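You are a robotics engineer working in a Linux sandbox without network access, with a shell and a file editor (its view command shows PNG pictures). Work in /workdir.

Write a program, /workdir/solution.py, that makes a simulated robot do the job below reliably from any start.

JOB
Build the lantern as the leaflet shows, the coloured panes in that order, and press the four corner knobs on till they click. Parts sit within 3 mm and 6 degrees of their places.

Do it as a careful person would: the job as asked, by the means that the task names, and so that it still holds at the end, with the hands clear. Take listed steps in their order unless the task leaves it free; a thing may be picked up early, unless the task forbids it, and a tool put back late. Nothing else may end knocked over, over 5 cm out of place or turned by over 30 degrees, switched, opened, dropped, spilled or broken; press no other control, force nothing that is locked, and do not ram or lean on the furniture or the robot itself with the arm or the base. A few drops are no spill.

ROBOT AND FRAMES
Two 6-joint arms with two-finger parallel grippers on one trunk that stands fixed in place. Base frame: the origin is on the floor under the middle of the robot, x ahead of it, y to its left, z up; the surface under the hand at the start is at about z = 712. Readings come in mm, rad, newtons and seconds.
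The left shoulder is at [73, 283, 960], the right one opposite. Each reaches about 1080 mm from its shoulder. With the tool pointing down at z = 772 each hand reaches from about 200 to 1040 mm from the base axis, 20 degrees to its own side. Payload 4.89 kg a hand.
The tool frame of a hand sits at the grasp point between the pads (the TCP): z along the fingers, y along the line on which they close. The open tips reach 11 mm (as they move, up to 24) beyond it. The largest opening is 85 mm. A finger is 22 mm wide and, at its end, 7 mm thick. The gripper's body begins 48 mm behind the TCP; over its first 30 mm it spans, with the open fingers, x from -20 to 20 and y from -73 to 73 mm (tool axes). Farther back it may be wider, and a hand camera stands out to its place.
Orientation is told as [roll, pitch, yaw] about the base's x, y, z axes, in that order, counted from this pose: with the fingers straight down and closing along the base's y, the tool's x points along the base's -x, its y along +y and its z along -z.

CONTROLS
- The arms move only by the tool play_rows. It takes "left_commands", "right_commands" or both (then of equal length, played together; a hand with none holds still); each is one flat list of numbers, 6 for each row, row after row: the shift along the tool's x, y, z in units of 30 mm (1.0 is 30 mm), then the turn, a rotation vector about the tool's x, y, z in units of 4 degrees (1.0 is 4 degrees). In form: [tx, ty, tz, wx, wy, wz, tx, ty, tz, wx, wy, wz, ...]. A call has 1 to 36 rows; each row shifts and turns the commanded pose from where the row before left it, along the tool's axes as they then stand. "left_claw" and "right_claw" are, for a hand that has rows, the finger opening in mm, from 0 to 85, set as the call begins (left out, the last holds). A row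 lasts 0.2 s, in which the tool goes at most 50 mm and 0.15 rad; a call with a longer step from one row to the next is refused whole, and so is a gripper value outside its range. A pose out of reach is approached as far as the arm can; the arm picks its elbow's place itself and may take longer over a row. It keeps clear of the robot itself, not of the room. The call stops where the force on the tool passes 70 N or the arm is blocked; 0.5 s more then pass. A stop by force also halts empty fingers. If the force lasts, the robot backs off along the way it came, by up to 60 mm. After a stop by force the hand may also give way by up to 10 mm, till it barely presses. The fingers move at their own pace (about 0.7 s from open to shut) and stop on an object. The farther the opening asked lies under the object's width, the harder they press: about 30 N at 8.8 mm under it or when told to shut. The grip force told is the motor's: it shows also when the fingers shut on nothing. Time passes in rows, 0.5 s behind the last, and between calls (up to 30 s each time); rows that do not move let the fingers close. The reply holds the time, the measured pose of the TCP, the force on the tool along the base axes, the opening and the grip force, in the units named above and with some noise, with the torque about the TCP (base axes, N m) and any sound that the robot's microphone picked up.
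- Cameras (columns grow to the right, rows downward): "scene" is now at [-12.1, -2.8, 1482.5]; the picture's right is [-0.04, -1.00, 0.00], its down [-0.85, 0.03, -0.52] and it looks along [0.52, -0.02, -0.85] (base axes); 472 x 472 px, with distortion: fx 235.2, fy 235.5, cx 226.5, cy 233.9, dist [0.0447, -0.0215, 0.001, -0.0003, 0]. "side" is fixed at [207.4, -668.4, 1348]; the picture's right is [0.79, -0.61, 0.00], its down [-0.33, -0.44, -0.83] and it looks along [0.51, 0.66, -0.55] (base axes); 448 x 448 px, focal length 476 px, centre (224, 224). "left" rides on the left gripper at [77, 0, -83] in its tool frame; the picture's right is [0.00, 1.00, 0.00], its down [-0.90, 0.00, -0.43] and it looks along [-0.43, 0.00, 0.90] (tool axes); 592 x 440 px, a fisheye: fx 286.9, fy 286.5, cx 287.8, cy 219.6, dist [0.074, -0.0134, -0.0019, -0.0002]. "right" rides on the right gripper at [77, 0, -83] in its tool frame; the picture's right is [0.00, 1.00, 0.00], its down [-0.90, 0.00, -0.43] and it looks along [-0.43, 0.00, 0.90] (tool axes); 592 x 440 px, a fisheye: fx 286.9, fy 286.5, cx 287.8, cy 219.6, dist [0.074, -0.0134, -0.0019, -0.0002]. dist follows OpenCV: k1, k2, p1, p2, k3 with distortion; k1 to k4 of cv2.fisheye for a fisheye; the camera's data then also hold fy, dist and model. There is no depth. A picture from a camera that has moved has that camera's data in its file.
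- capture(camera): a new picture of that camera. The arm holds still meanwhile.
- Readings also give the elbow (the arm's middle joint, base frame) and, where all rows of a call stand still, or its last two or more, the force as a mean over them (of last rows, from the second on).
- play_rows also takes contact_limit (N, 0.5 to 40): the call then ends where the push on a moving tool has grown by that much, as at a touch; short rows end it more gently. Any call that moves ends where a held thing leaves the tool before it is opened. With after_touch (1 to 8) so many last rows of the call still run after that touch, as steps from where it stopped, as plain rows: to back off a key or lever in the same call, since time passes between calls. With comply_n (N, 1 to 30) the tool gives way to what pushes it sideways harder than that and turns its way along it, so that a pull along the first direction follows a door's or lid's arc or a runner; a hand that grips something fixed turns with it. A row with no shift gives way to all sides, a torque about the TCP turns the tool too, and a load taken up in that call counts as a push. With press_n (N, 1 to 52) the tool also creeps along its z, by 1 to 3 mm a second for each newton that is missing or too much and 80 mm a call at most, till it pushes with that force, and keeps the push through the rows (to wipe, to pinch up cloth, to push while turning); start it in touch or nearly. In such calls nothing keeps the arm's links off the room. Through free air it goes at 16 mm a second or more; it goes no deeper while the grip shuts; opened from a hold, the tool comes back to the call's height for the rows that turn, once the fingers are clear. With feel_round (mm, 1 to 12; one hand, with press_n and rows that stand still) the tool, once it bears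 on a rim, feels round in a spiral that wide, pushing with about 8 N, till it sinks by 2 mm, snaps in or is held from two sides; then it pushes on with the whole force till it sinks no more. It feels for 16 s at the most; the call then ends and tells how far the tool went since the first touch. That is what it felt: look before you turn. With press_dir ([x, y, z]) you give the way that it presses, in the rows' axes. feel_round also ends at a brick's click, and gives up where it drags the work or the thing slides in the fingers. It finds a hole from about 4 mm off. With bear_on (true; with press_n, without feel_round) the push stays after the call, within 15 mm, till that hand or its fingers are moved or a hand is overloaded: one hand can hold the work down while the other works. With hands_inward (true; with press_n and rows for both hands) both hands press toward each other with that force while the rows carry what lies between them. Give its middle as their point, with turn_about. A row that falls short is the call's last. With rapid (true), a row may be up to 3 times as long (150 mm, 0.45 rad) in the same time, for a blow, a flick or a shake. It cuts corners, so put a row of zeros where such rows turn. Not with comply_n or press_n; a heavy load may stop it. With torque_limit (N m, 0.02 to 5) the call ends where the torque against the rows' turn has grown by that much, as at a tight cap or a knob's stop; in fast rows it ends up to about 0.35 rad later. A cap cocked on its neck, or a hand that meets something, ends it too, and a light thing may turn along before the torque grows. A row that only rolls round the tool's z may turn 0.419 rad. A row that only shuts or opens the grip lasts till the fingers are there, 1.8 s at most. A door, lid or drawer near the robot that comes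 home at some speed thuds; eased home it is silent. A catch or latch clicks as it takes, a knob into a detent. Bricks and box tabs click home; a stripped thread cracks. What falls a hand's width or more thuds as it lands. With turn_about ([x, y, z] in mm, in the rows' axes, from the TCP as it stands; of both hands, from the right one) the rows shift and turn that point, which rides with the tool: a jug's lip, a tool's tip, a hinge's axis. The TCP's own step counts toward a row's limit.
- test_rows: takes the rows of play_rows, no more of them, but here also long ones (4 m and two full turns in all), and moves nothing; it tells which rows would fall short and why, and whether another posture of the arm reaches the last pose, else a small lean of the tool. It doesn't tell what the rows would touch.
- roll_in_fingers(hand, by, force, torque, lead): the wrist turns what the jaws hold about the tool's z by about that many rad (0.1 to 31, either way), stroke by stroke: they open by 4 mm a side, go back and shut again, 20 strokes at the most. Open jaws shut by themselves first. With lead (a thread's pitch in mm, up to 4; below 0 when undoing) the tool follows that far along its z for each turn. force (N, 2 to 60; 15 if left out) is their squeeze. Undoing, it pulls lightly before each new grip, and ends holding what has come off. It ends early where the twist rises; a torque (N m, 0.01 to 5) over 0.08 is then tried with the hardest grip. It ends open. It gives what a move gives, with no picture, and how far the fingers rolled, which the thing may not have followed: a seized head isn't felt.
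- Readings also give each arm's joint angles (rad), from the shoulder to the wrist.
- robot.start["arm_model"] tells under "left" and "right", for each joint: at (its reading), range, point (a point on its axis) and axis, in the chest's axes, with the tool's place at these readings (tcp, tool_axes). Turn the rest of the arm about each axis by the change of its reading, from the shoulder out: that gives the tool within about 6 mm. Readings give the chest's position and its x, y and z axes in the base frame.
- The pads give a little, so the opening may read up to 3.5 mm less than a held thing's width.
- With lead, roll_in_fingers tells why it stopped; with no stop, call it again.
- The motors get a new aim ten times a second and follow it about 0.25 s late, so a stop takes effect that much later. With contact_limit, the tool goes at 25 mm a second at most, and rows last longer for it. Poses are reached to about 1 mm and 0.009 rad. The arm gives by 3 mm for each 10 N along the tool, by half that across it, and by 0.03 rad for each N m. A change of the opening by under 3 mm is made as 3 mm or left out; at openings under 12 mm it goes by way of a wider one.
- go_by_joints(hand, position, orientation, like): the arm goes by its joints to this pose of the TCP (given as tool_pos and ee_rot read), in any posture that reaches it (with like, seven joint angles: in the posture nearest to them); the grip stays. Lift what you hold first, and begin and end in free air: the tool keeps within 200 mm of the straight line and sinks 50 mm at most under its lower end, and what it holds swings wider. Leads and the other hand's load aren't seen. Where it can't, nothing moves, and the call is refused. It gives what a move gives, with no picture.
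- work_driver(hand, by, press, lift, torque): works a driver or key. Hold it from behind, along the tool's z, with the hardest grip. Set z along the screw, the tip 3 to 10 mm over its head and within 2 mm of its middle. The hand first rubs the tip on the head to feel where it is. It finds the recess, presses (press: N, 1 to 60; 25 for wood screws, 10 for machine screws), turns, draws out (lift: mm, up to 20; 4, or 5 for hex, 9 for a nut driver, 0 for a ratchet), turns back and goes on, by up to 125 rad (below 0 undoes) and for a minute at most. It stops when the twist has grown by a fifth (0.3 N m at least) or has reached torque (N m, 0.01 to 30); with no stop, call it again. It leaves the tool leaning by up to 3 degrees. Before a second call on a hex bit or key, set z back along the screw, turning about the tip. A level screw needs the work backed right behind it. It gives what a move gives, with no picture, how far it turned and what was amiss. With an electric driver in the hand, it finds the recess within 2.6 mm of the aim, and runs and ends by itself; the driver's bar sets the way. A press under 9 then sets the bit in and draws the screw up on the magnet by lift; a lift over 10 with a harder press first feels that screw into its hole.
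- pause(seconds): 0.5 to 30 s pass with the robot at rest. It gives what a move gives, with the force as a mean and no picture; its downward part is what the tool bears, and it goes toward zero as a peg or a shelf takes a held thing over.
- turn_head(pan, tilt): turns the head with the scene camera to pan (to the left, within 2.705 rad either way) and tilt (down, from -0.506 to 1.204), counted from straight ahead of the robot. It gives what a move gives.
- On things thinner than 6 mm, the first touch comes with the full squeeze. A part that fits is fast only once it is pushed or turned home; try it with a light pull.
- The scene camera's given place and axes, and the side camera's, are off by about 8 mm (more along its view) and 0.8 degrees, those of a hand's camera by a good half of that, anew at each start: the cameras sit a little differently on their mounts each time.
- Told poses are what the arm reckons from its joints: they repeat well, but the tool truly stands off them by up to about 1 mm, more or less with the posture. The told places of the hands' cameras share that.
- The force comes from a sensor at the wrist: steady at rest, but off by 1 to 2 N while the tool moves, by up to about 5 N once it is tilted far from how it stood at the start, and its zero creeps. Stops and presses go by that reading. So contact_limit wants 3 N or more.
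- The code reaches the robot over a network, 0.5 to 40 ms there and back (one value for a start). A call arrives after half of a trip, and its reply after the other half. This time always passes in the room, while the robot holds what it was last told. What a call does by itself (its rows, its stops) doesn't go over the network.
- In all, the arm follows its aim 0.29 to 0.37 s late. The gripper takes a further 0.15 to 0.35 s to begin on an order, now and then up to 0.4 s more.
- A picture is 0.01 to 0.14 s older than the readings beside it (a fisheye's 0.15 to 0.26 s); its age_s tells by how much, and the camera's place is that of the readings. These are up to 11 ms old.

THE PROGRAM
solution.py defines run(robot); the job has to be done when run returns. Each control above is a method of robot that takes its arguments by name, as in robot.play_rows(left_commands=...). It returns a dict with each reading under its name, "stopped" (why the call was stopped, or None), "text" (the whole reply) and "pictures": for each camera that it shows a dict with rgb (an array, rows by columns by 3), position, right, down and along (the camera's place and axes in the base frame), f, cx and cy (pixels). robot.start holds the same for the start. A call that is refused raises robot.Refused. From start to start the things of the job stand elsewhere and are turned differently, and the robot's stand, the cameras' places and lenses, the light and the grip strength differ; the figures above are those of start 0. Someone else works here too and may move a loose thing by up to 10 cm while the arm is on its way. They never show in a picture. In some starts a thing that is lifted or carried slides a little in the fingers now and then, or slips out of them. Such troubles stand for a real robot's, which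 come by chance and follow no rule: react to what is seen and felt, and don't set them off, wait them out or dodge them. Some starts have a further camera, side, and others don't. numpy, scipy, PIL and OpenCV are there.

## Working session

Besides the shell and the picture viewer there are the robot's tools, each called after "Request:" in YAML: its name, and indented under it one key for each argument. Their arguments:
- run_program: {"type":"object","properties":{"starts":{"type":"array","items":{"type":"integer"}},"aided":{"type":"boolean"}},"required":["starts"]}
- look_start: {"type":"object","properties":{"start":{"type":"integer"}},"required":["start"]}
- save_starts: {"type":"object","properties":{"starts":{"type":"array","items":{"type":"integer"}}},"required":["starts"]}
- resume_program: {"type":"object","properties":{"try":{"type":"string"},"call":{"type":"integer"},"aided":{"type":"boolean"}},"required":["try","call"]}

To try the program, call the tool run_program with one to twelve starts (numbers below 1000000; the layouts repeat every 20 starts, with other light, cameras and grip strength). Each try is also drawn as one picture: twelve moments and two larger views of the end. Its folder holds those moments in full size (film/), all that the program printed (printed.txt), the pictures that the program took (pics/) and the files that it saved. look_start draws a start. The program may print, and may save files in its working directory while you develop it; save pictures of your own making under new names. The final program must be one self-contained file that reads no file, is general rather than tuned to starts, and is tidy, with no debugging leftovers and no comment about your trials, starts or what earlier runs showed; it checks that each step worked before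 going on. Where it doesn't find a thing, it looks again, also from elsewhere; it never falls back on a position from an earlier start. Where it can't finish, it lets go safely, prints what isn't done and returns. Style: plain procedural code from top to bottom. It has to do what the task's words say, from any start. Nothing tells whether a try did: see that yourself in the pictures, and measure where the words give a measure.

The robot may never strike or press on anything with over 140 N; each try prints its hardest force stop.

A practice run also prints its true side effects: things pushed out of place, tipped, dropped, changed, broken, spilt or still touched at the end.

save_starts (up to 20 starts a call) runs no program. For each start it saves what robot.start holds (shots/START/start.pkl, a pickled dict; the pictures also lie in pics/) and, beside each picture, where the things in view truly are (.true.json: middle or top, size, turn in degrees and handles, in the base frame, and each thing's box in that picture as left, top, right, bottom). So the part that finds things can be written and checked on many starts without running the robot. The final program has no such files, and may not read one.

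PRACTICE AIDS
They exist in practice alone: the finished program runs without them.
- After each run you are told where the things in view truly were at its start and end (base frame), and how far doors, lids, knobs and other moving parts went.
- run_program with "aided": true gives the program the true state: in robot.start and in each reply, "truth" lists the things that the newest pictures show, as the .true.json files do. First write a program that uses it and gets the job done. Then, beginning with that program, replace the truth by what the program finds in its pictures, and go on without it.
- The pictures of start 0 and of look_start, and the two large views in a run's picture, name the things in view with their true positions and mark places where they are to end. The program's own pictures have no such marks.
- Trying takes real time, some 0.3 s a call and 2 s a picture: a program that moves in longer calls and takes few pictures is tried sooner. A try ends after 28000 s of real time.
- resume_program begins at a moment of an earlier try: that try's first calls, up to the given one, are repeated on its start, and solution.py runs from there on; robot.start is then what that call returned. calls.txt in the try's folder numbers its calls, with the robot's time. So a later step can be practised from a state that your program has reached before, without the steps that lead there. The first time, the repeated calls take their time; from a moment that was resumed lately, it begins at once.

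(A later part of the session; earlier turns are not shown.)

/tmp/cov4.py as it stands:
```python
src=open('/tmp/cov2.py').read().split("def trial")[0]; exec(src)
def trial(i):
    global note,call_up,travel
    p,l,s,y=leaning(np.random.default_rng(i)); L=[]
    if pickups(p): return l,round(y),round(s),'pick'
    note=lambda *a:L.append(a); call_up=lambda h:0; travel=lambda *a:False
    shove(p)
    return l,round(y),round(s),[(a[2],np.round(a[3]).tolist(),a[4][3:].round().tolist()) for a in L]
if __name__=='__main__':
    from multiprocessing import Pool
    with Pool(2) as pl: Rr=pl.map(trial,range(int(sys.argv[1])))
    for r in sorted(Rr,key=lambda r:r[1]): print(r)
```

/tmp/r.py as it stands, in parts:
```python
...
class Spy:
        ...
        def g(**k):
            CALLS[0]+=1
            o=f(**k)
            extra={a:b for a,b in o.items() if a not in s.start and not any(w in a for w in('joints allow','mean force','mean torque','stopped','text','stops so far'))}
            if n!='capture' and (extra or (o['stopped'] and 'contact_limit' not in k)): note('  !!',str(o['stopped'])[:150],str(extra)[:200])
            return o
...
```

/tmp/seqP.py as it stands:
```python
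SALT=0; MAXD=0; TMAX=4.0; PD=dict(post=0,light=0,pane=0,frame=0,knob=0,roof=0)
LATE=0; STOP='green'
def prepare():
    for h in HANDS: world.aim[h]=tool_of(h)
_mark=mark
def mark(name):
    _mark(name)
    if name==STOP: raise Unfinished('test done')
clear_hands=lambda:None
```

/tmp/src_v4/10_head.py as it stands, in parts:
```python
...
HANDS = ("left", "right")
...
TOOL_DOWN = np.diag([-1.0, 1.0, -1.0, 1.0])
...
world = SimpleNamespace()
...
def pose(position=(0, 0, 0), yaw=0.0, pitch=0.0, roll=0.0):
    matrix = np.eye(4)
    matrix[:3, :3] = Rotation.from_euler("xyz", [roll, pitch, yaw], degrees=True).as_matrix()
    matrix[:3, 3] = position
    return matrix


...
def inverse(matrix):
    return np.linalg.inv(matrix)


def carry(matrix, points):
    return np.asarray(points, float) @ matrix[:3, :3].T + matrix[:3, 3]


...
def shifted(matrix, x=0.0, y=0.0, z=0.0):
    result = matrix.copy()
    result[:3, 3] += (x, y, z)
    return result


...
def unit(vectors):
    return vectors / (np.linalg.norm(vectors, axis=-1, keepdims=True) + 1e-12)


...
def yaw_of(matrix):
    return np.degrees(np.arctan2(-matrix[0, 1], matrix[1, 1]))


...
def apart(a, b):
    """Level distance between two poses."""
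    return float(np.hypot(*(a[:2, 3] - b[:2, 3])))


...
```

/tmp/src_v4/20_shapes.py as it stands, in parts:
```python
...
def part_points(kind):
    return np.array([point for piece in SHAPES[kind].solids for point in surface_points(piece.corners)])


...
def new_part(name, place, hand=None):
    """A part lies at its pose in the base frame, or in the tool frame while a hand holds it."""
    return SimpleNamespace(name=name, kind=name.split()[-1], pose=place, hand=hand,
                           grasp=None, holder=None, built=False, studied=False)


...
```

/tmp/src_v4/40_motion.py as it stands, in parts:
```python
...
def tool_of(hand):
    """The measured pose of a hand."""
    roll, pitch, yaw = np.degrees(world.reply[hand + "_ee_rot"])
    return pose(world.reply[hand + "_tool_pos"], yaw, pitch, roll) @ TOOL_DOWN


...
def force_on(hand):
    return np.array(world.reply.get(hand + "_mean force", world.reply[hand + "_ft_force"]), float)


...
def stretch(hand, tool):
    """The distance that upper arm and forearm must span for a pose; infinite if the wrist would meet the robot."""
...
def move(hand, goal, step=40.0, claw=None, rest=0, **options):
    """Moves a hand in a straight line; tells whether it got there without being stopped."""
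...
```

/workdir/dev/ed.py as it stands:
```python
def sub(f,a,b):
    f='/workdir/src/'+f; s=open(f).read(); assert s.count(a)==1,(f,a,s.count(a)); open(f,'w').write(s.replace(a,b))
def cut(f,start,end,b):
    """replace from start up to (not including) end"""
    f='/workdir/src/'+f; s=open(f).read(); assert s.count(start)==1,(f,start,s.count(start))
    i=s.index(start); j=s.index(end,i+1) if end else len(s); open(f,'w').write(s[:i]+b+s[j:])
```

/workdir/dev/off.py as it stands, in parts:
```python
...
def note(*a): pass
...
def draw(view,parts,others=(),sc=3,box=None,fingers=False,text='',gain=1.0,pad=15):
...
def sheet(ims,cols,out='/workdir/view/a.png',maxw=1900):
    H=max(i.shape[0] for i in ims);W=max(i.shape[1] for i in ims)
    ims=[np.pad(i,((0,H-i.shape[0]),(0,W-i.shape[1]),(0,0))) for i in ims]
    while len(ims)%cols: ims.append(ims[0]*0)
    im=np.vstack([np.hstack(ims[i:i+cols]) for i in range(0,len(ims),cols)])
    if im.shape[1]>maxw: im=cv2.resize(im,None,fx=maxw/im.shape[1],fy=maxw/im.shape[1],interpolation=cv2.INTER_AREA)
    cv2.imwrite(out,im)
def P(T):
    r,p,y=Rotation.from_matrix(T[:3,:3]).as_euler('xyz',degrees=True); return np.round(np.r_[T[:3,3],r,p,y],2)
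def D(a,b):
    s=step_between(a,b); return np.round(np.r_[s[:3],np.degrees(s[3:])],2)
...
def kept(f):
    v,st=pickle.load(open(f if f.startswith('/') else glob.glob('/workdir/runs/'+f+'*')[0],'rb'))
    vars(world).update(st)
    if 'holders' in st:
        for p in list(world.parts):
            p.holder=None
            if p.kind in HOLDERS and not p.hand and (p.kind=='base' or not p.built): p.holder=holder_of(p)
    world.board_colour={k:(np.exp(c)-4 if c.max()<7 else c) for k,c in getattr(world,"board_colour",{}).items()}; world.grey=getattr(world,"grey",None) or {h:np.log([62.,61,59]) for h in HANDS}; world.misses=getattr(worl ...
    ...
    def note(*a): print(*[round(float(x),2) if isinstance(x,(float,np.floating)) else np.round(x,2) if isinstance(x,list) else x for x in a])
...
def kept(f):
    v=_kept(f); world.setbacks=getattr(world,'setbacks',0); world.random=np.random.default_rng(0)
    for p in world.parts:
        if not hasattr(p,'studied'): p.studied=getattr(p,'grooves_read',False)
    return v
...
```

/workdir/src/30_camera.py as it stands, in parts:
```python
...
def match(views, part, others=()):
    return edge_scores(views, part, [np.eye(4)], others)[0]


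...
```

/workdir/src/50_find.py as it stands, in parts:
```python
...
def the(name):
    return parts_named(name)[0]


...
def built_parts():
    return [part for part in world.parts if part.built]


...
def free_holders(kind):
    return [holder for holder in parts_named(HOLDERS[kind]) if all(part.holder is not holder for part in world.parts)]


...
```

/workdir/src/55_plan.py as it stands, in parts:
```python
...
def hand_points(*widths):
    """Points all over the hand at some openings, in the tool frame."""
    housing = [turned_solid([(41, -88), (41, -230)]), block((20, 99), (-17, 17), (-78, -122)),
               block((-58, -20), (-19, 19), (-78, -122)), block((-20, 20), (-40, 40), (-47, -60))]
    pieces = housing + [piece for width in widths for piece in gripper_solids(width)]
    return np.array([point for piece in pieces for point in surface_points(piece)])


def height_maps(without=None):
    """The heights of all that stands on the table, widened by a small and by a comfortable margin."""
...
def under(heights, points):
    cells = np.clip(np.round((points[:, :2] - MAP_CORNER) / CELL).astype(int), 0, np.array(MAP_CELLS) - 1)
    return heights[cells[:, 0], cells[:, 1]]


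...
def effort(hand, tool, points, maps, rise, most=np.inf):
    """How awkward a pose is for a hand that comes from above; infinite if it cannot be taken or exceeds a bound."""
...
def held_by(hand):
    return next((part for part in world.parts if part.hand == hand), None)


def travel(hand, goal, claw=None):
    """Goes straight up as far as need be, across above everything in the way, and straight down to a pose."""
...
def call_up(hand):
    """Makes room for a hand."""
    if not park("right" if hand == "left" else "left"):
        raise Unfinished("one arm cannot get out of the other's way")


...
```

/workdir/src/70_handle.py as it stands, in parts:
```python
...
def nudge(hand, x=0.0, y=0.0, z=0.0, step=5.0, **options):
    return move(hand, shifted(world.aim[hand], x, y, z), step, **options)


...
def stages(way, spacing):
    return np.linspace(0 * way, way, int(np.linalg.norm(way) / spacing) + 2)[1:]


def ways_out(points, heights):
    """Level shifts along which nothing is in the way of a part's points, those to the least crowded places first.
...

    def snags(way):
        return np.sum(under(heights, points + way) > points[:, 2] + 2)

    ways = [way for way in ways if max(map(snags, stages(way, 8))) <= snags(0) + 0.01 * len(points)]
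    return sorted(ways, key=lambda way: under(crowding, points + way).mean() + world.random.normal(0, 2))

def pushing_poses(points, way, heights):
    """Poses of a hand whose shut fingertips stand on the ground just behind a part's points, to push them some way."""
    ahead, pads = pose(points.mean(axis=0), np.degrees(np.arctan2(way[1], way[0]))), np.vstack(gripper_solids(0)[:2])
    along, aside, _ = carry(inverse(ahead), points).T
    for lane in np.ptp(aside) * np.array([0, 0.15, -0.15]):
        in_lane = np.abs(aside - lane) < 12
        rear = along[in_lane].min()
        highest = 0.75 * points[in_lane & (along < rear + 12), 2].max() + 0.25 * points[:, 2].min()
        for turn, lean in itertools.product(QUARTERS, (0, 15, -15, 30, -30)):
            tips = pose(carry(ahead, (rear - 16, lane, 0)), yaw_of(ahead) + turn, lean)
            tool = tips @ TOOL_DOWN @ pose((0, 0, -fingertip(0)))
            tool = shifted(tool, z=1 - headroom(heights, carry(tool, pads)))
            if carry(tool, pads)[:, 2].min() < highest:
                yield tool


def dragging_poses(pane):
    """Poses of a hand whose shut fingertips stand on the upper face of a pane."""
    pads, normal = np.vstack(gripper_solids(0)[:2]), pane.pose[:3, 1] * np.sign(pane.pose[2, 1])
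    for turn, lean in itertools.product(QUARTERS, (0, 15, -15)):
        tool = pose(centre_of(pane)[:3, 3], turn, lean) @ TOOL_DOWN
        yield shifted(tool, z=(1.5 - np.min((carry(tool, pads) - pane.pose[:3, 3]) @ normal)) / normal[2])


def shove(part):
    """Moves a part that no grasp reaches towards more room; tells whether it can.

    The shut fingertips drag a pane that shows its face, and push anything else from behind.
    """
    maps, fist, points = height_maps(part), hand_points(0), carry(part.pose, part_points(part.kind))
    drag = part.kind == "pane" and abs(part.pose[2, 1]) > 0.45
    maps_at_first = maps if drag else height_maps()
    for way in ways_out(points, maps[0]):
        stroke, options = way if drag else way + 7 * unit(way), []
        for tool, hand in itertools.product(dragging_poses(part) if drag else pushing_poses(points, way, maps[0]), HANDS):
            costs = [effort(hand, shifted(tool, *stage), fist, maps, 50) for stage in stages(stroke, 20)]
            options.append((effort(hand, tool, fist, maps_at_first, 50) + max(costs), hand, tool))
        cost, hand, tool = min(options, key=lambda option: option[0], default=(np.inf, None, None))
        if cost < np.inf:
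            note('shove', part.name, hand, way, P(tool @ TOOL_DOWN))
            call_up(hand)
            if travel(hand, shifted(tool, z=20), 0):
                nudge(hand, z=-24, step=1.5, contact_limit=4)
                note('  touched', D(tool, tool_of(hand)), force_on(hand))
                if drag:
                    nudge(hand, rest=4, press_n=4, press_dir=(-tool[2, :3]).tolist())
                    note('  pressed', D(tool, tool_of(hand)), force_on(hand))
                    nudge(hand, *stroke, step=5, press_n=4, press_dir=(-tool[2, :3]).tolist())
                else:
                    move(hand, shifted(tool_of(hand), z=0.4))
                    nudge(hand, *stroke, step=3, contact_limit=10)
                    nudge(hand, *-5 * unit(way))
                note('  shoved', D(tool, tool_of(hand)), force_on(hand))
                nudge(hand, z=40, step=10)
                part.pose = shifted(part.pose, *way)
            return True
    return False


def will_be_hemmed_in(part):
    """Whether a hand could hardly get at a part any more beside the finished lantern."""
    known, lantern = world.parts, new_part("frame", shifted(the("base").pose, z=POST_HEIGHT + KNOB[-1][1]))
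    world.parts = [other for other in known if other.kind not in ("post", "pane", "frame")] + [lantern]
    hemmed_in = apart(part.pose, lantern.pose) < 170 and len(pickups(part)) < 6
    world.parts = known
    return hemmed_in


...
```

```bash
cd /workdir; awk -F'[][]' '$2>=291 && $2<=460' runs/066_start210/log.txt | grep "straddle\|probe\|lantern\|half" | cut -c1-150; cat > /tmp/v1.py <<'P'
exec(open('/workdir/dev/off.py').read())
ims=[]
for k in ('k306_green_pane_a','k410_green_pane_a'):
    v=kept('066_start210/'+k); ims.append(draw(v,[held_by(v.hand)]+([held_by(v.hand).grasp.holder or min(free_holders('pane'),key=lambda r:apart(r.pose,v.tool))] if '306' in k else built_parts()),world.parts,sc=2,box=[100,20,492,440]))
sheet(ims,2)
P
python3 /tmp/v1.py
```

```text
[293]   straddle -3.87 [-1.2 -0.2  0.5]
[294]   straddle [ 0.19 -0.47 -0.24  5.83 -0.    0.22] [-0.3 -0.1 -0.1]
[295]   straddle [-0.27 -2.84  1.77  3.1   0.38 -0.03] [-0.4  0.2 -0.8]
[296]   straddle [-0.71 -4.21  3.46  1.11  0.26 -0.19] [-0.9 -0.8 -1. ]
[297]   straddle [-0.36 -4.92  3.1   0.04 -0.02 -0.3 ] [-0.3 -0.3 -0.1]
[298]   straddle [-0.33 -4.96  5.92  0.04  0.09 -0.3 ] [-0.8 -0.3 -0.3]
[304]  lantern [-0.14  1.54 -0.74 -0.02  0.    0.02] [ 658.9 -405.3  717.3   -0.     0.    89.9] [0.73]
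[306]  lantern [ 0.14 -0.1  -0.51 -0.    0.    0.07] [ 659.  -405.2  716.8   -0.     0.    90. ] [0.73]
[310]   probe [-1  0] [-0.36 -0.86  1.35] [-0.5 -1.9  2.3] [ 0.06 -0.18  0.22]
[313]   probe [0 1] [-0.09 -0.04  1.69] [-0.3 -2.5  2.5] [-0.18  0.08  0.22]
[316]   probe [1 0] [ 0.58 -0.25  1.71] [-0.6 -2.   2. ] [-0.25  0.35  0.1 ]
[319]   probe [-1  0] [-0.72  0.24  1.52] [-0.2 -2.5  2.5] [0.22 0.18 0.13]
[322]   probe [2 0] [ 1.05 -0.54  1.53] [-0.9 -1.9  2.4] [0.15 0.26 0.17]
[328]  lantern [-0.16 -0.34 -0.02 -0.01  0.    0.02] [ 659.4 -405.3  716.7   -0.     0.    90. ] [0.78]
[330]  lantern [ 0.05 -0.03 -0.09 -0.01 -0.01 -0.02] [ 659.4 -405.3  716.6   -0.    -0.    90. ] [0.72]
[333]   probe [0 0] [ 0.78 -0.38  1.36] [-0.9 -2.4  2.4] [-0.19  0.26  0.22]
[336]   probe [-1  0] [-0.62 -0.18  1.47] [-0.6 -1.7  2. ] [0.28 0.08 0.25]
[339]   probe [1 0] [ 0.48 -0.79  1.3 ] [-0.6 -1.9  2.3] [0.1  0.35 0.13]
[342]   probe [0 1] [0.58 0.23 1.5 ] [-0.4 -2.3  2.6] [0.09 0.35 0.25]
[345]   probe [-2 -1] [-1.43 -0.7   1.36] [-0.5 -2.6  2. ] [-0.18  0.1   0.27]
[348]   probe [1 1] [-0.56  0.22  1.23] [-0.6 -2.6  2.7] [-0.06 -0.01  0.22]
[351]   probe [3 0] [2.15 0.23 1.43] [-0.9 -2.1  2.2] [-0.06  0.07  0.2 ]
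[354]   probe [-4  0] [-2.05  0.24  1.53] [-0.2 -2.4  2.8] [-0.06  0.07  0.25]
[357]   probe [3 0] [ 0.65 -0.46  1.33] [-1.  -2.6  2. ] [-0.06  0.07  0.25]
[360]   probe [0 1] [0.77 0.84 1.46] [-0.8 -2.5  3.1] [-0.18  0.06  0.25]
[363]   probe [-1  0] [-0.86  1.02  1.13] [-0.5 -1.5  2.8] [-0.06 -0.09  0.31]
[366]   probe [ 3 -2] [ 2.15 -1.56  1.43] [-0.8 -2.1  1.9] [-0.06  0.07  0.25]
[369]   probe [-5  1] [-3.05 -0.86  1.53] [-0.6 -2.3  2.7] [-0.06  0.07  0.25]
[372]   probe [5 1] [1.65 0.39 1.43] [-0.4 -2.7  2.8] [-0.06  0.03  0.3 ]
[375]   probe [-4  0] [-2.77  0.11  1.51] [-0.9 -2.2  2.8] [0.05 0.19 0.3 ]
[378]   probe [ 2 -1] [-1.27 -1.57  1.41] [-0.8 -2.1  2.4] [0.04 0.27 0.33]
[408]  lantern [-0.74  1.39  0.03  0.32  0.31  0.02] [655.6 -99.3 732.1   0.3   0.2   0.3] [0.61, 0.87, 0.37, 0.65, 0.42, 0.71, 0.61]
[410]  lantern [-1.36 -0.71 -0.03 -0.14  0.04  0.19] [ 654.2 -100.   732.     0.2    0.2    0.5] [0.62, 0.86, 0.6, 0.54, 0.6, 0.86, 0.63]
[414]   probe [-1 -1] [-0.49 -0.03  1.53] [-1.3  0.   0.8] [-0.15 -0.32 -0.03]
[417]   probe [1 0] [ 0.71 -0.33  1.63] [-0.9  0.   0.5] [-0.15 -0.32 -0.03]
[420]   probe [-1  1] [-0.09  0.62  1.73] [-0.9 -0.2  0.6] [-0.15 -0.2  -0.03]
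[423]   probe [ 0 -1] [-0.19 -0.76  2.33] [-0.7  0.3  0.2] [-0.15 -0.15 -0.03]
[425]   probe [0 0] [-0.09 -0.18  1.83] [-1.3  0.2  0.7] [-0.15 -0.2  -0.03]
[430]  lantern [ 0.86 -0.34 -0.14 -0.07 -0.16 -0.19] [ 655.1 -100.4  731.9    0.1    0.     0.3] [0.61, 0.87, 0.53, 0.56, 0.5, 0.8, 0.63]
[432]  lantern [ 0.13  0.09  0.19  0.06  0.04 -0.1 ] [ 655.2 -100.3  732.1    0.2    0.1    0.2] [0.64, 0.89, 0.55, 0.63, 0.56, 0.87, 0.62]
[436]   probe [ 0 -1] [-0.47 -0.01  1.32] [-0.8  0.3  1.1] [-0.04 -0.36  0.22]
[439]   probe [1 0] [ 0.73 -0.81  2.32] [-0.9  0.3  0.2] [-0.05 -0.07  0.22]
[442]   probe [-1  0] [ 0.03 -0.71  2.22] [-0.8  0.   0.3] [-0.05 -0.07  0.22]
[445]   probe [0 1] [-0.47  0.45  1.82] [-0.6  0.   0.4] [-0.04 -0.19  0.22]
[448]   probe [1 0] [0.93 0.69 2.12] [-0.9  0.   0.4] [-0.05 -0.07  0.22]
[451]   probe [-1  0] [0.19 0.1  1.81] [-1.   0.2 -0.1] [-0.16  0.21  0.22]
[454]   probe [0 1] [-0.31  0.98  1.91] [-0.9 -0.5  0.1] [-0.16  0.15  0.22]
[457]   probe [ 0 -3] [-0.41 -1.72 -5.69] [-0.9  0.  -0.7] [-0.16  0.15  0.22]
```

View /workdir/view/a.png

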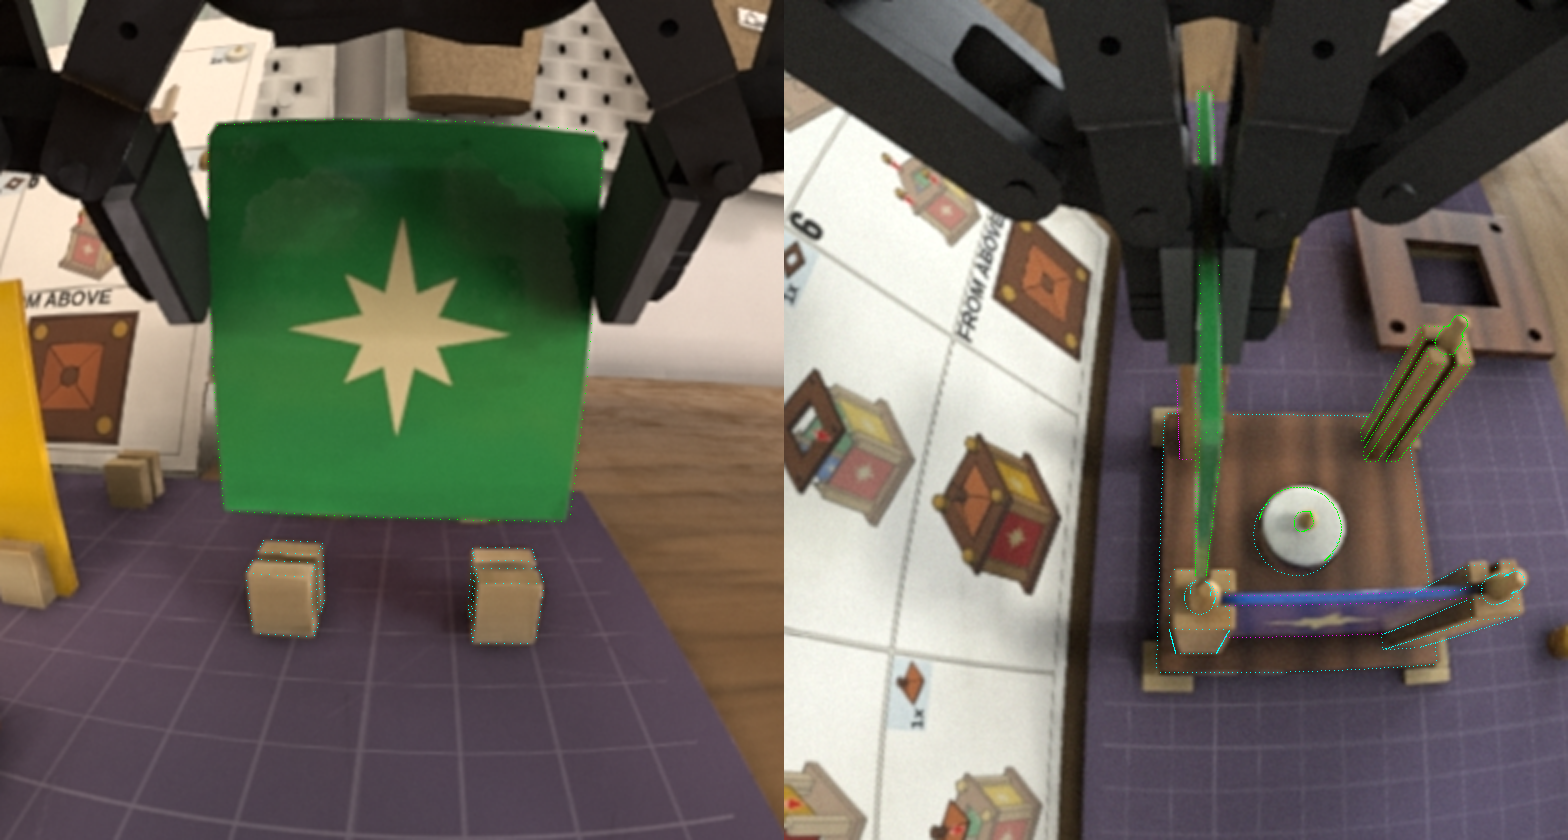

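```bash
cd /workdir; python3 - <<'P'
import re,glob,collections,numpy as np
N=collections.defaultdict(list); OFF=[]
for f in sorted(glob.glob('/workdir/runs/0[3-6]*/log.txt')):
    name=None;n=0;goalz=0
    for l in open(f):
        m=re.match(r'\[\d+\] take (\w+)',l)
        if m:
            if n: N[name].append(-n)
            name=m.group(1); n=0; b=re.findall(r'\[([^\]]*)\]',l); g=np.array(b[-1].split(),float); 
            if name in('blue','green','yellow','red'): name='pane' if g[2]>800 and abs(g[4])<15 else 'rack'
            yaw=g[5]
        elif ' probe ' in l:
            n+=1; b=re.findall(r'\[([^\]]*)\]',l); o=np.array(b[2].split(),float)
            if o[2]<-3.2:
                N[name].append(n)
                if name=='pane':
                    c,s=np.cos(np.radians(yaw)),np.sin(np.radians(yaw)); OFF.append((n,c*o[0]+s*o[1],-s*o[0]+c*o[1]))
                n=0
for k,v in N.items(): print(k,len(v),sorted(collections.Counter(v).items()))
OFF=np.array(OFF); np.set_printoptions(precision=1,suppress=True,linewidth=200); print(OFF[OFF[:,0]>2].T); print(OFF[OFF[:,0]==1][:,1:].mean(0),OFF[OFF[:,0]==1][:,1:].std(0))
P
```

```text
frame 23 [(1, 23)]
knob 99 [(1, 93), (2, 4), (6, 1), (17, 1)]
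roof 23 [(-21, 1), (1, 22)]
post 108 [(-21, 11), (1, 67), (2, 12), (3, 4), (4, 3), (5, 5), (6, 3), (12, 1), (17, 1), (20, 1)]
light 24 [(1, 23), (11, 1)]
pane 98 [(1, 88), (2, 7), (4, 2), (13, 1)]
rack 13 [(-21, 2), (1, 8), (2, 1), (3, 2)]
[[ 4.   4.  13. ]
 [ 0.5 -1.6  1.7]
 [ 1.  -0.3 -0.4]]
[0.1 0. ] [0.5 0.4]
```

```bash
cd /workdir; cat > /tmp/e4.py <<'P'
exec(open('/workdir/dev/ed.py').read())
sub('70_handle.py','''    def snags(way):
        return np.sum(under(heights, points + way) > points[:, 2] + 2)

    ways = [way for way in ways if max(map(snags, stages(way, 8))) <= snags(0) + 0.01 * len(points)]
''','''    def snags(shift):
        return under(heights, points + shift) > points[:, 2] + 2

    ways = [way for way in ways if all(np.mean(snags(stage) & ~snags(0)) < 0.01 for stage in stages(way, 8))]
''')
P
python3 /tmp/e4.py; python3 /tmp/cov4.py 40 | cut -c1-70 | paste - - ; dev/resume3.sh 065_start210 k260_green_pane_i2.pkl 260 'prepare(); inspect("green pane", pose((765,-63,750)))' /tmp/seqP.py
```

```text
(False, -197, 54, [('right', [0.0, -66.0, -0.0], [0.0, 0.0, 0.0])])	(False, -182, 50, [('right', [0.0, -81.0, -0.0], [0.0, 0.0, 0.0])])
(False, -167, 49, [('right', [0.0, -97.0, -0.0], [0.0, 0.0, 0.0])])	(False, -163, 59, [])
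(False, -161, 54, [('right', [0.0, -102.0, -0.0], [0.0, 0.0, 0.0])])	(True, -152, 54, [('right', [0.0, -111.0, -0.0], [0.0, 0.0, 0.0])])
(True, -151, 58, [])	(True, -137, 56, [('right', [-11.0, -28.0, 0.0], [0.0, 0.0, 0.0])])
(True, -129, 58, [('right', [-21.0, 51.0, 0.0], [0.0, 0.0, 0.0])])	(True, -127, 52, [('right', [-0.0, -55.0, 0.0], [0.0, 0.0, 0.0])])
(True, -117, 60, [])	(False, -115, 56, [])
(False, -110, 54, [('right', [-21.0, 51.0, 0.0], [0.0, 0.0, 0.0])])	(True, -102, 47, 'pick')
(False, -96, 50, [('right', [1.0, -167.0, -0.0], [0.0, 0.0, 0.0])])	(True, -89, 42, 'pick')
(True, -75, 43, 'pick')	(False, -66, 54, [('right', [1.0, -197.0, -0.0], [0.0, 0.0, 0.0])])
(True, -65, 45, [('right', [-6.0, 14.0, 0.0], [0.0, 0.0, 0.0])])	(True, -51, 42, [('right', [-0.0, -15.0, 0.0], [0.0, 0.0, 0.0])])
(False, -47, 39, [('right', [-0.0, -15.0, 0.0], [0.0, 0.0, 0.0])])	(True, -44, 45, [('right', [-6.0, 14.0, 0.0], [0.0, 0.0, 0.0])])
(False, -43, 39, [('right', [0.0, 15.0, 0.0], [0.0, 0.0, 0.0])])	(False, -42, 57, [])
(False, -35, 46, [('right', [-11.0, -11.0, 0.0], [0.0, 0.0, 0.0])])	(False, -34, 43, [('right', [-6.0, 14.0, 0.0], [0.0, 0.0, 0.0])])
(False, -23, 40, [('right', [-0.0, -15.0, 0.0], [0.0, 0.0, 0.0])])	(False, -15, 48, [('right', [-15.0, 0.0, 0.0], [0.0, 0.0, 0.0])])
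(False, -2, 46, [('right', [-1.0, 164.0, 0.0], [0.0, 0.0, 0.0])])	(True, -1, 37, 'pick')
(False, -1, 57, [])	(False, 2, 57, [])
(False, 11, 56, [])	(True, 12, 39, 'pick')
(True, 15, 59, [])	(True, 21, 60, [])
(True, 32, 42, [('right', [0.0, 55.0, 0.0], [0.0, 0.0, 0.0])])	(True, 36, 47, [('right', [-11.0, -28.0, 0.0], [0.0, 0.0, 0.0])])
(True, 43, 44, [('right', [0.0, 55.0, 0.0], [0.0, 0.0, 0.0])])	(False, 54, 45, [('right', [-0.0, 108.0, 0.0], [0.0, 0.0, 0.0])])
2332 solution.py
```

Request:
resume_program:
  try: "065_start210"
  call: 260
  aided: true

```text
start 210: the program ran to its end; ended at 3785 s after 691 calls; force stops 0; side effects: none; picture: runs/067_start210/film.png
truly, at the start (base frame, mm): grooved lantern post middle [725.0, 230.0, 778.0], turned -90.0 degrees; grooved lantern post middle [725.0, 160.0, 778.0], turned -90.0 degrees; grooved lantern post middle [650.0, 230.0, 778.0], turned 0.0 degrees; grooved lantern post middle [650.0, 160.0, 778.0], turned 0.0 degrees; red resin pane middle [729.0, -405.0, 763.0], turned -90.0 degrees; yellow resin pane middle [659.0, -270.0, 763.0], turned -90.0 degrees; green resin pane middle [729.0, -270.0, 763.0], turned -90.0 degrees; blue resin pane middle [659.0, -405.0, 763.0], turned -90.0 degrees; battery tea light middle [594.0, 197.0, 736.0], turned -60.0 degrees; lantern top frame middle [540.0, -270.0, 730.0], turned -90.0 degrees; copper lantern roof middle [466.0, -445.0, 743.0], turned 46.0 degrees; corner knob middle [461.0, 100.0, 722.0], turned 133.0 degrees; corner knob middle [513.0, -39.0, 728.0], turned 179.0 degrees; corner knob middle [620.0, 67.0, 728.0], turned 45.0 degrees; corner knob middle [483.0, 37.0, 728.0], turned 45.0 degrees; felt pen middle [963.0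, 186.0, 1010.0], turned -100.0 degrees
truly, at the end (base frame, mm): grooved lantern post middle [608.0, -147.0, 782.0], turned -180.0 degrees; grooved lantern post middle [702.0, -147.0, 782.0], turned -90.0 degrees; grooved lantern post middle [702.0, -53.0, 782.0], turned 0.0 degrees; grooved lantern post middle [608.0, -53.0, 782.0], turned 90.0 degrees; red resin pane middle [729.0, -405.0, 763.0], turned -90.0 degrees; yellow resin pane middle [659.0, -270.0, 763.0], turned -90.0 degrees; green resin pane middle [768.0, -49.0, 742.0], turned 89.0 degrees; blue resin pane middle [656.0, -53.0, 779.0], turned -180.0 degrees; battery tea light middle [655.0, -100.0, 747.0], turned -102.0 degrees; lantern top frame middle [540.0, -270.0, 730.0], turned -90.0 degrees; copper lantern roof middle [466.0, -445.0, 743.0], turned 46.0 degrees; corner knob middle [461.0, 100.0, 722.0], turned 133.0 degrees; corner knob middle [513.0, -39.0, 728.0], turned 179.0 degrees; corner knob middle [620.0, 67.0, 728.0], turned 45.0 degrees; corner knob middle [483.0, 37.0, 728.0], turned 45.0 degrees; lantern leaflet middle [876.0, -99.0, 845.0], turned -91.0 degrees
Stopped: a green pane would not go into its place
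Not built in: 1 x frame, 1 x green pane, 1 x yellow pane, 1 x red pane, 1 x roof, 4 x knob
```

```bash
cd /workdir; grep -v "stray\|straddle\|probe\|lantern" runs/067_start210/log.txt | cut -c1-170 | head -50
```

```text
[266] found green pane 0.83 [733.1 -63.2 718.8  48.8  -0.1  90. ]
[266] MARK survey t 489.0 cpu 40
[266] NOWAY green pane [733.1 -63.2 718.8  48.8  -0.1  90. ]
[266] shove green pane right [ -0.19 123.29   0.  ] [766.9 -63.3 784.9   0.    0.    0. ]
[269]   touched [-0.36 -0.   -1.77  0.    0.    0.  ] [-0.3 -0.3  0.3]
[270]   pressed [-0.66 -0.1  -0.07  0.   -0.23  0.  ] [-1.5  -0.52  2.94]
[271]   shoved [ -0.06 122.5   28.13   0.    -0.11   0.  ] [-0.8 -0.1  0.2]
[296] found green pane 0.7 [800.5 -56.2 775.5 129.1  -0.6 -91.5]
[296] TRUE green pane [766.0, -55.0, 745.0] 89.0 125 EST [765.55 -55.59 747.17]
[296]    tilt 129.07
[296] AGAIN green pane
[296] NOWAY green pane [800.5 -56.2 775.5 129.1  -0.6 -91.5]
[296] shove green pane right [ -0. -15.   0.] [765.5 -55.6 783.1   0.    0.    0. ]
[299]   touched [ 0.85  0.69  4.18 -0.06  0.11 -0.29] [-0.2 -0.3  0.2]
[300]   pressed [ 0.85  0.49  5.98 -0.06  0.   -0.17] [-1.04 -0.48  2.99]
[301]   shoved [  0.95 -13.91   7.98  -0.06   0.11  -0.29] [-1.2  0.9  1.7]
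[346] found green pane 0.57 [775.6 -57.6 711.9   2.4  -0.2  89.3]
[346] TRUE green pane [767.0, -57.0, 744.0] 89.0 123 EST [777.48 -57.76 756.88]
[346]    tilt 2.44
[346] AGAIN green pane
[391] found green pane 0.57 [777.3 -57.6 712.    1.4  -0.4  89.5]
[391] TRUE green pane [767.0, -57.0, 744.0] 89.0 123 EST [778.35 -57.92 756.97]
[391]    tilt 1.44
[391] AGAIN green pane
[418] found green pane 0.53 [731.  -56.8 718.   48.   -1.5  88.9]
[418] TRUE green pane [767.0, -57.0, 744.0] 89.0 123 EST [764.41 -58.22 748.07]
[418]    tilt 48.05
[418] AGAIN green pane
[418] NOWAY green pane [731.  -56.8 718.   48.   -1.5  88.9]
[418] shove green pane right [ 0. 55.  0.] [764.4 -58.2 784.9   0.    0.    0. ]
[421]   touched [ 0.11  0.72  4.38 -0.4   0.4  -0.51] [-1.2 -0.9  0.3]
[422]   pressed [ 0.11  0.72 10.28 -0.4   0.29 -0.51] [-1.65 -1.15  1.59]
[423]   shoved [ 1.31 55.02 15.38 -0.28  0.4  -0.51] [-1.3 -1.6  2.7]
[431] found green pane 0.62 [816.1 -46.9 749.7 106.8  -0.1 -87.5]
[431] TRUE green pane [768.0, -49.0, 742.0] 89.0 120 EST [773.11 -48.84 736.67]
[431]    tilt 106.79
[431] AGAIN green pane
[431] NOWAY green pane [816.1 -46.9 749.7 106.8  -0.1 -87.5]
[466] found green pane 0.82 [808.4 -50.5 763.  119.2  -0.  -91.3]
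[466] TRUE green pane [768.0, -49.0, 742.0] 89.0 120 EST [769.14 -49.63 741.01]
[466]    tilt 119.23
[466] AGAIN green pane
[466] NOWAY green pane [808.4 -50.5 763.  119.2  -0.  -91.3]
[497] found green pane 0.76 [808.5 -50.1 762.4 118.7   0.  -91. ]
[497] TRUE green pane [768.0, -49.0, 742.0] 89.0 120 EST [768.99 -49.42 740.86]
[497]    tilt 118.66
[497] AGAIN green pane
[497] NOWAY green pane [808.5 -50.1 762.4 118.7   0.  -91. ]
[520] found green pane 0.55 [821.5 -49.5 722.6  84.5   3.2 -90.4]
[611] found green pane 0.74 [808.9 -50.  762.9 119.    0.  -90.7]
```

```bash
cd /workdir; cat > /tmp/e5.py <<'P'
exec(open('/workdir/dev/ed.py').read())
cut('70_handle.py','def dragging_poses(pane):','def will_be_hemmed_in(','''def shove(part):
    """Pushes a part that no grasp reaches towards more room, with the shut fingertips; tells whether it can."""
    maps, all_maps, fist = height_maps(part), height_maps(), hand_points(0)
    points = carry(part.pose, part_points(part.kind))
    for way in ways_out(points, maps[0]):
        stroke = way + 9 * unit(way)
        options = []
        for tool, hand in itertools.product(pushing_poses(points, way, maps[0]), HANDS):
            cost = effort(hand, tool, fist, all_maps, 50)
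            if cost < np.inf:
                cost += max(effort(hand, shifted(tool, *stage), fist, maps, 50) for stage in stages(stroke, 12))
            if cost < np.inf:
                options.append((cost, hand, tool))
        if options:
            _, hand, tool = min(options, key=lambda option: option[0])
            note('shove', part.name, hand, way, P(tool @ TOOL_DOWN))
            call_up(hand)
            if travel(hand, shifted(tool, z=20), 0):
                nudge(hand, z=-24, step=1.5, contact_limit=4)
                move(hand, shifted(tool_of(hand), z=0.4))
                nudge(hand, *stroke, step=3, contact_limit=10)
                note('  shoved', D(tool, tool_of(hand)), force_on(hand))
                nudge(hand, *-5 * unit(way))
                nudge(hand, z=40, step=10)
                part.pose = shifted(part.pose, *way)
            return True
    return False


''')
sub('70_handle.py','(rear - 16, lane, 0)','(rear - 18, lane, 0)')
P
python3 /tmp/e5.py; grep -n "def dragging\|drag" src/*.py; cat > /tmp/d1.py <<'P'
exec(open('/workdir/dev/off.py').read())
kept('065_start210/k260_green_pane_i2'); B=the('base').pose
p=new_part('green pane',pose((733.1,-63.2,718.8),90,0,48.8)); world.parts.append(p)
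maps,am,fist=height_maps(p),height_maps(),hand_points(0); pts=carry(p.pose,part_points('pane'))
def worst(tool,m):
    w=carry(tool,fist); h=w[:,2]-under(m[0],w); i=h.argmin(); return round(float(h[i]),1),fist[i].round().tolist()
for way in ways_out(pts,maps[0])[:6]:
    print('way',way)
    for tool in pushing_poses(pts,way,maps[0]):
        if abs(yaw_of(tool))<10: print('  ',P(inverse(B)@tool@TOOL_DOWN)[[0,1,2,4]],round(stretch('right',tool)),worst(tool,am),min(worst(shifted(tool,*s),maps) for s in stages(way,12)))
P
python3 /tmp/d1.py | head -50
```

```text
way [ -0.19 123.2    0.  ]
   [104.32 -23.52  37.93 -14.86] 594 (0.7, [9.0, 17.0, -13.0]) (-6.2, [45.0, -17.0, -78.0])
   [123.17 -23.59  43.22  30.14] 797 (-456.0, [-41.0, 0.0, -218.0]) (-456.0, [-41.0, 0.0, -218.0])
   [ 98.31 -23.51  29.31 -29.86] 545 (-39.0, [20.0, -23.0, -57.0]) (-42.5, [99.0, -17.0, -78.0])
   [100.24 -23.5   24.13   0.14] 646 (-10.3, [-9.0, 17.0, -13.0]) (-5.8, [52.0, -17.0, -78.0])
   [106.67 -23.52  26.12  15.14] 715 (-37.9, [-58.0, 19.0, -78.0]) (-38.2, [-58.0, 19.0, -78.0])
   [ 93.8  -23.48  20.46 -14.86] 584 (-24.4, [20.0, -30.0, -54.0]) (-24.5, [20.0, -45.0, -54.0])
   [112.65 -23.54  23.73  30.14] 786 (-95.8, [-58.0, 19.0, -96.0]) (-95.8, [-58.0, -15.0, -96.0])
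   [ 87.8  -23.46  13.69 -29.86] 537 (-72.9, [20.0, -25.0, -36.0]) (-73.0, [20.0, -30.0, -36.0])
way [ 0. 55.  0.]
   [104.23 -23.5   37.93 -14.86] 594 (0.7, [9.0, 17.0, -13.0]) (-6.2, [45.0, 17.0, -78.0])
   [123.08 -23.59  43.22  30.14] 797 (-456.0, [-41.0, 0.0, -218.0]) (-456.0, [-41.0, 0.0, -218.0])
   [ 98.22 -23.47  29.31 -29.86] 545 (-39.0, [20.0, -23.0, -57.0]) (-42.5, [99.0, 12.0, -78.0])
   [100.16 -23.48  24.13   0.14] 646 (-10.3, [-9.0, 17.0, -13.0]) (-5.8, [52.0, 10.0, -78.0])
   [106.6  -23.51  26.12  15.14] 715 (-37.9, [-58.0, 19.0, -78.0]) (-38.0, [-58.0, 19.0, -78.0])
   [ 93.73 -23.45  20.46 -14.86] 584 (-24.4, [20.0, -30.0, -54.0]) (-24.9, [20.0, -40.0, -54.0])
   [112.58 -23.54  23.73  30.14] 786 (-95.5, [-58.0, 19.0, -100.0]) (-95.6, [-58.0, 19.0, -100.0])
   [ 87.72 -23.43  13.69 -29.86] 537 (-72.9, [20.0, -25.0, -36.0]) (-73.0, [20.0, 25.0, -36.0])
   [108.71 -23.52  46.79 -29.86] 554 (-3.5, [20.0, -24.0, -78.0]) (-25.0, [99.0, 12.0, -78.0])
way [ -0. -15.   0.]
   [104.81  97.5   38.23 -14.86] 653 (1.0, [-11.0, 7.0, 25.0]) (1.0, [-11.0, 7.0, 25.0])
   [123.67  97.41  43.52  30.14] 844 (-455.7, [-41.0, 0.0, -218.0]) (-455.7, [-41.0, 0.0, -218.0])
   [ 98.8   97.53  29.61 -29.86] 609 (-38.7, [20.0, -50.0, -57.0]) (-38.6, [20.0, -35.0, -57.0])
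   [109.3   97.48  47.08 -29.86] 617 (0.3, [20.0, -50.0, -82.0]) (-3.2, [20.0, -35.0, -78.0])
   [100.75  97.52  24.43   0.14] 702 (-10.0, [-9.0, -17.0, -13.0]) (1.0, [-11.0, 7.0, 25.0])
   [107.18  97.48  26.41  15.14] 767 (-37.9, [-58.0, 19.0, -78.0]) (-37.8, [-58.0, 19.0, -78.0])
   [ 94.31  97.55  20.75 -14.86] 644 (-16.5, [9.0, -17.0, -13.0]) (-17.2, [20.0, -35.0, -61.0])
   [113.16  97.46  24.03  30.14] 833 (-95.5, [-58.0, 19.0, -100.0]) (-95.4, [-58.0, 19.0, -100.0])
   [ 88.3   97.57  13.67 -29.86] 601 (-64.2, [18.0, -50.0, -45.0]) (-70.8, [19.0, -41.0, -38.0])
way [ 0. 15.  0.]
   [104.23 -23.5   37.93 -14.86] 594 (0.7, [9.0, 17.0, -13.0]) (1.0, [-11.0, 7.0, 25.0])
   [123.08 -23.59  43.22  30.14] 797 (-456.0, [-41.0, 0.0, -218.0]) (-456.0, [-41.0, 0.0, -218.0])
   [ 98.22 -23.47  29.31 -29.86] 545 (-39.0, [20.0, -23.0, -57.0]) (-38.3, [20.0, -40.0, -58.0])
   [100.16 -23.48  24.13   0.14] 646 (-10.3, [-9.0, 17.0, -13.0]) (1.0, [-11.0, 7.0, 25.0])
   [106.6  -23.51  26.12  15.14] 715 (-37.9, [-58.0, 19.0, -78.0]) (-37.9, [-58.0, 19.0, -78.0])
   [ 93.73 -23.45  20.46 -14.86] 584 (-24.4, [20.0, -30.0, -54.0]) (-24.9, [20.0, -40.0, -54.0])
   [112.58 -23.54  23.73  30.14] 786 (-95.5, [-58.0, 19.0, -100.0]) (-95.5, [-58.0, 19.0, -100.0])
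   [ 87.72 -23.43  13.69 -29.86] 537 (-72.9, [20.0, -25.0, -36.0]) (-72.9, [20.0, -30.0, -36.0])
   [108.71 -23.52  46.79 -29.86] 554 (-3.5, [20.0, -24.0, -78.0]) (-3.5, [20.0, -40.0, -78.0])
way [ -0. -30.   0.]
   [104.81  97.5   38.23 -14.86] 653 (1.0, [-11.0, 7.0, 25.0]) (-4.9, [41.0, -17.0, -78.0])
   [123.67  97.41  43.52  30.14] 844 (-455.7, [-41.0, 0.0, -218.0]) (-455.7, [-41.0, 0.0, -218.0])
   [ 98.8   97.53  29.61 -29.86] 609 (-38.7, [20.0, -50.0, -57.0]) (-42.2, [99.0, -17.0, -78.0])
   [109.3   97.48  47.08 -29.86] 617 (0.3, [20.0, -50.0, -82.0]) (-24.7, [99.0, -17.0, -78.0])
   [100.75  97.52  24.43   0.14] 702 (-10.0, [-9.0, -17.0, -13.0]) (-5.4, [52.0, -17.0, -78.0])
   [107.18  97.48  26.41  15.14] 767 (-37.9, [-58.0, 19.0, -78.0]) (-37.8, [-58.0, 19.0, -78.0])
   [ 94.31  97.55  20.75 -14.86] 644 (-16.5, [9.0, -17.0, -13.0]) (-19.7, [31.0, -17.0, -78.0])
   [113.16  97.46  24.03  30.14] 833 (-95.5, [-58.0, 19.0, -100.0]) (-95.4, [-58.0, 19.0, -100.0])
   [ 88.3   97.57  13.67 -29.86] 601 (-64.2, [18.0, -50.0, -45.0]) (-73.0, [20.0, -30.0, -36.0])
way [ 0. 30.  0.]
```

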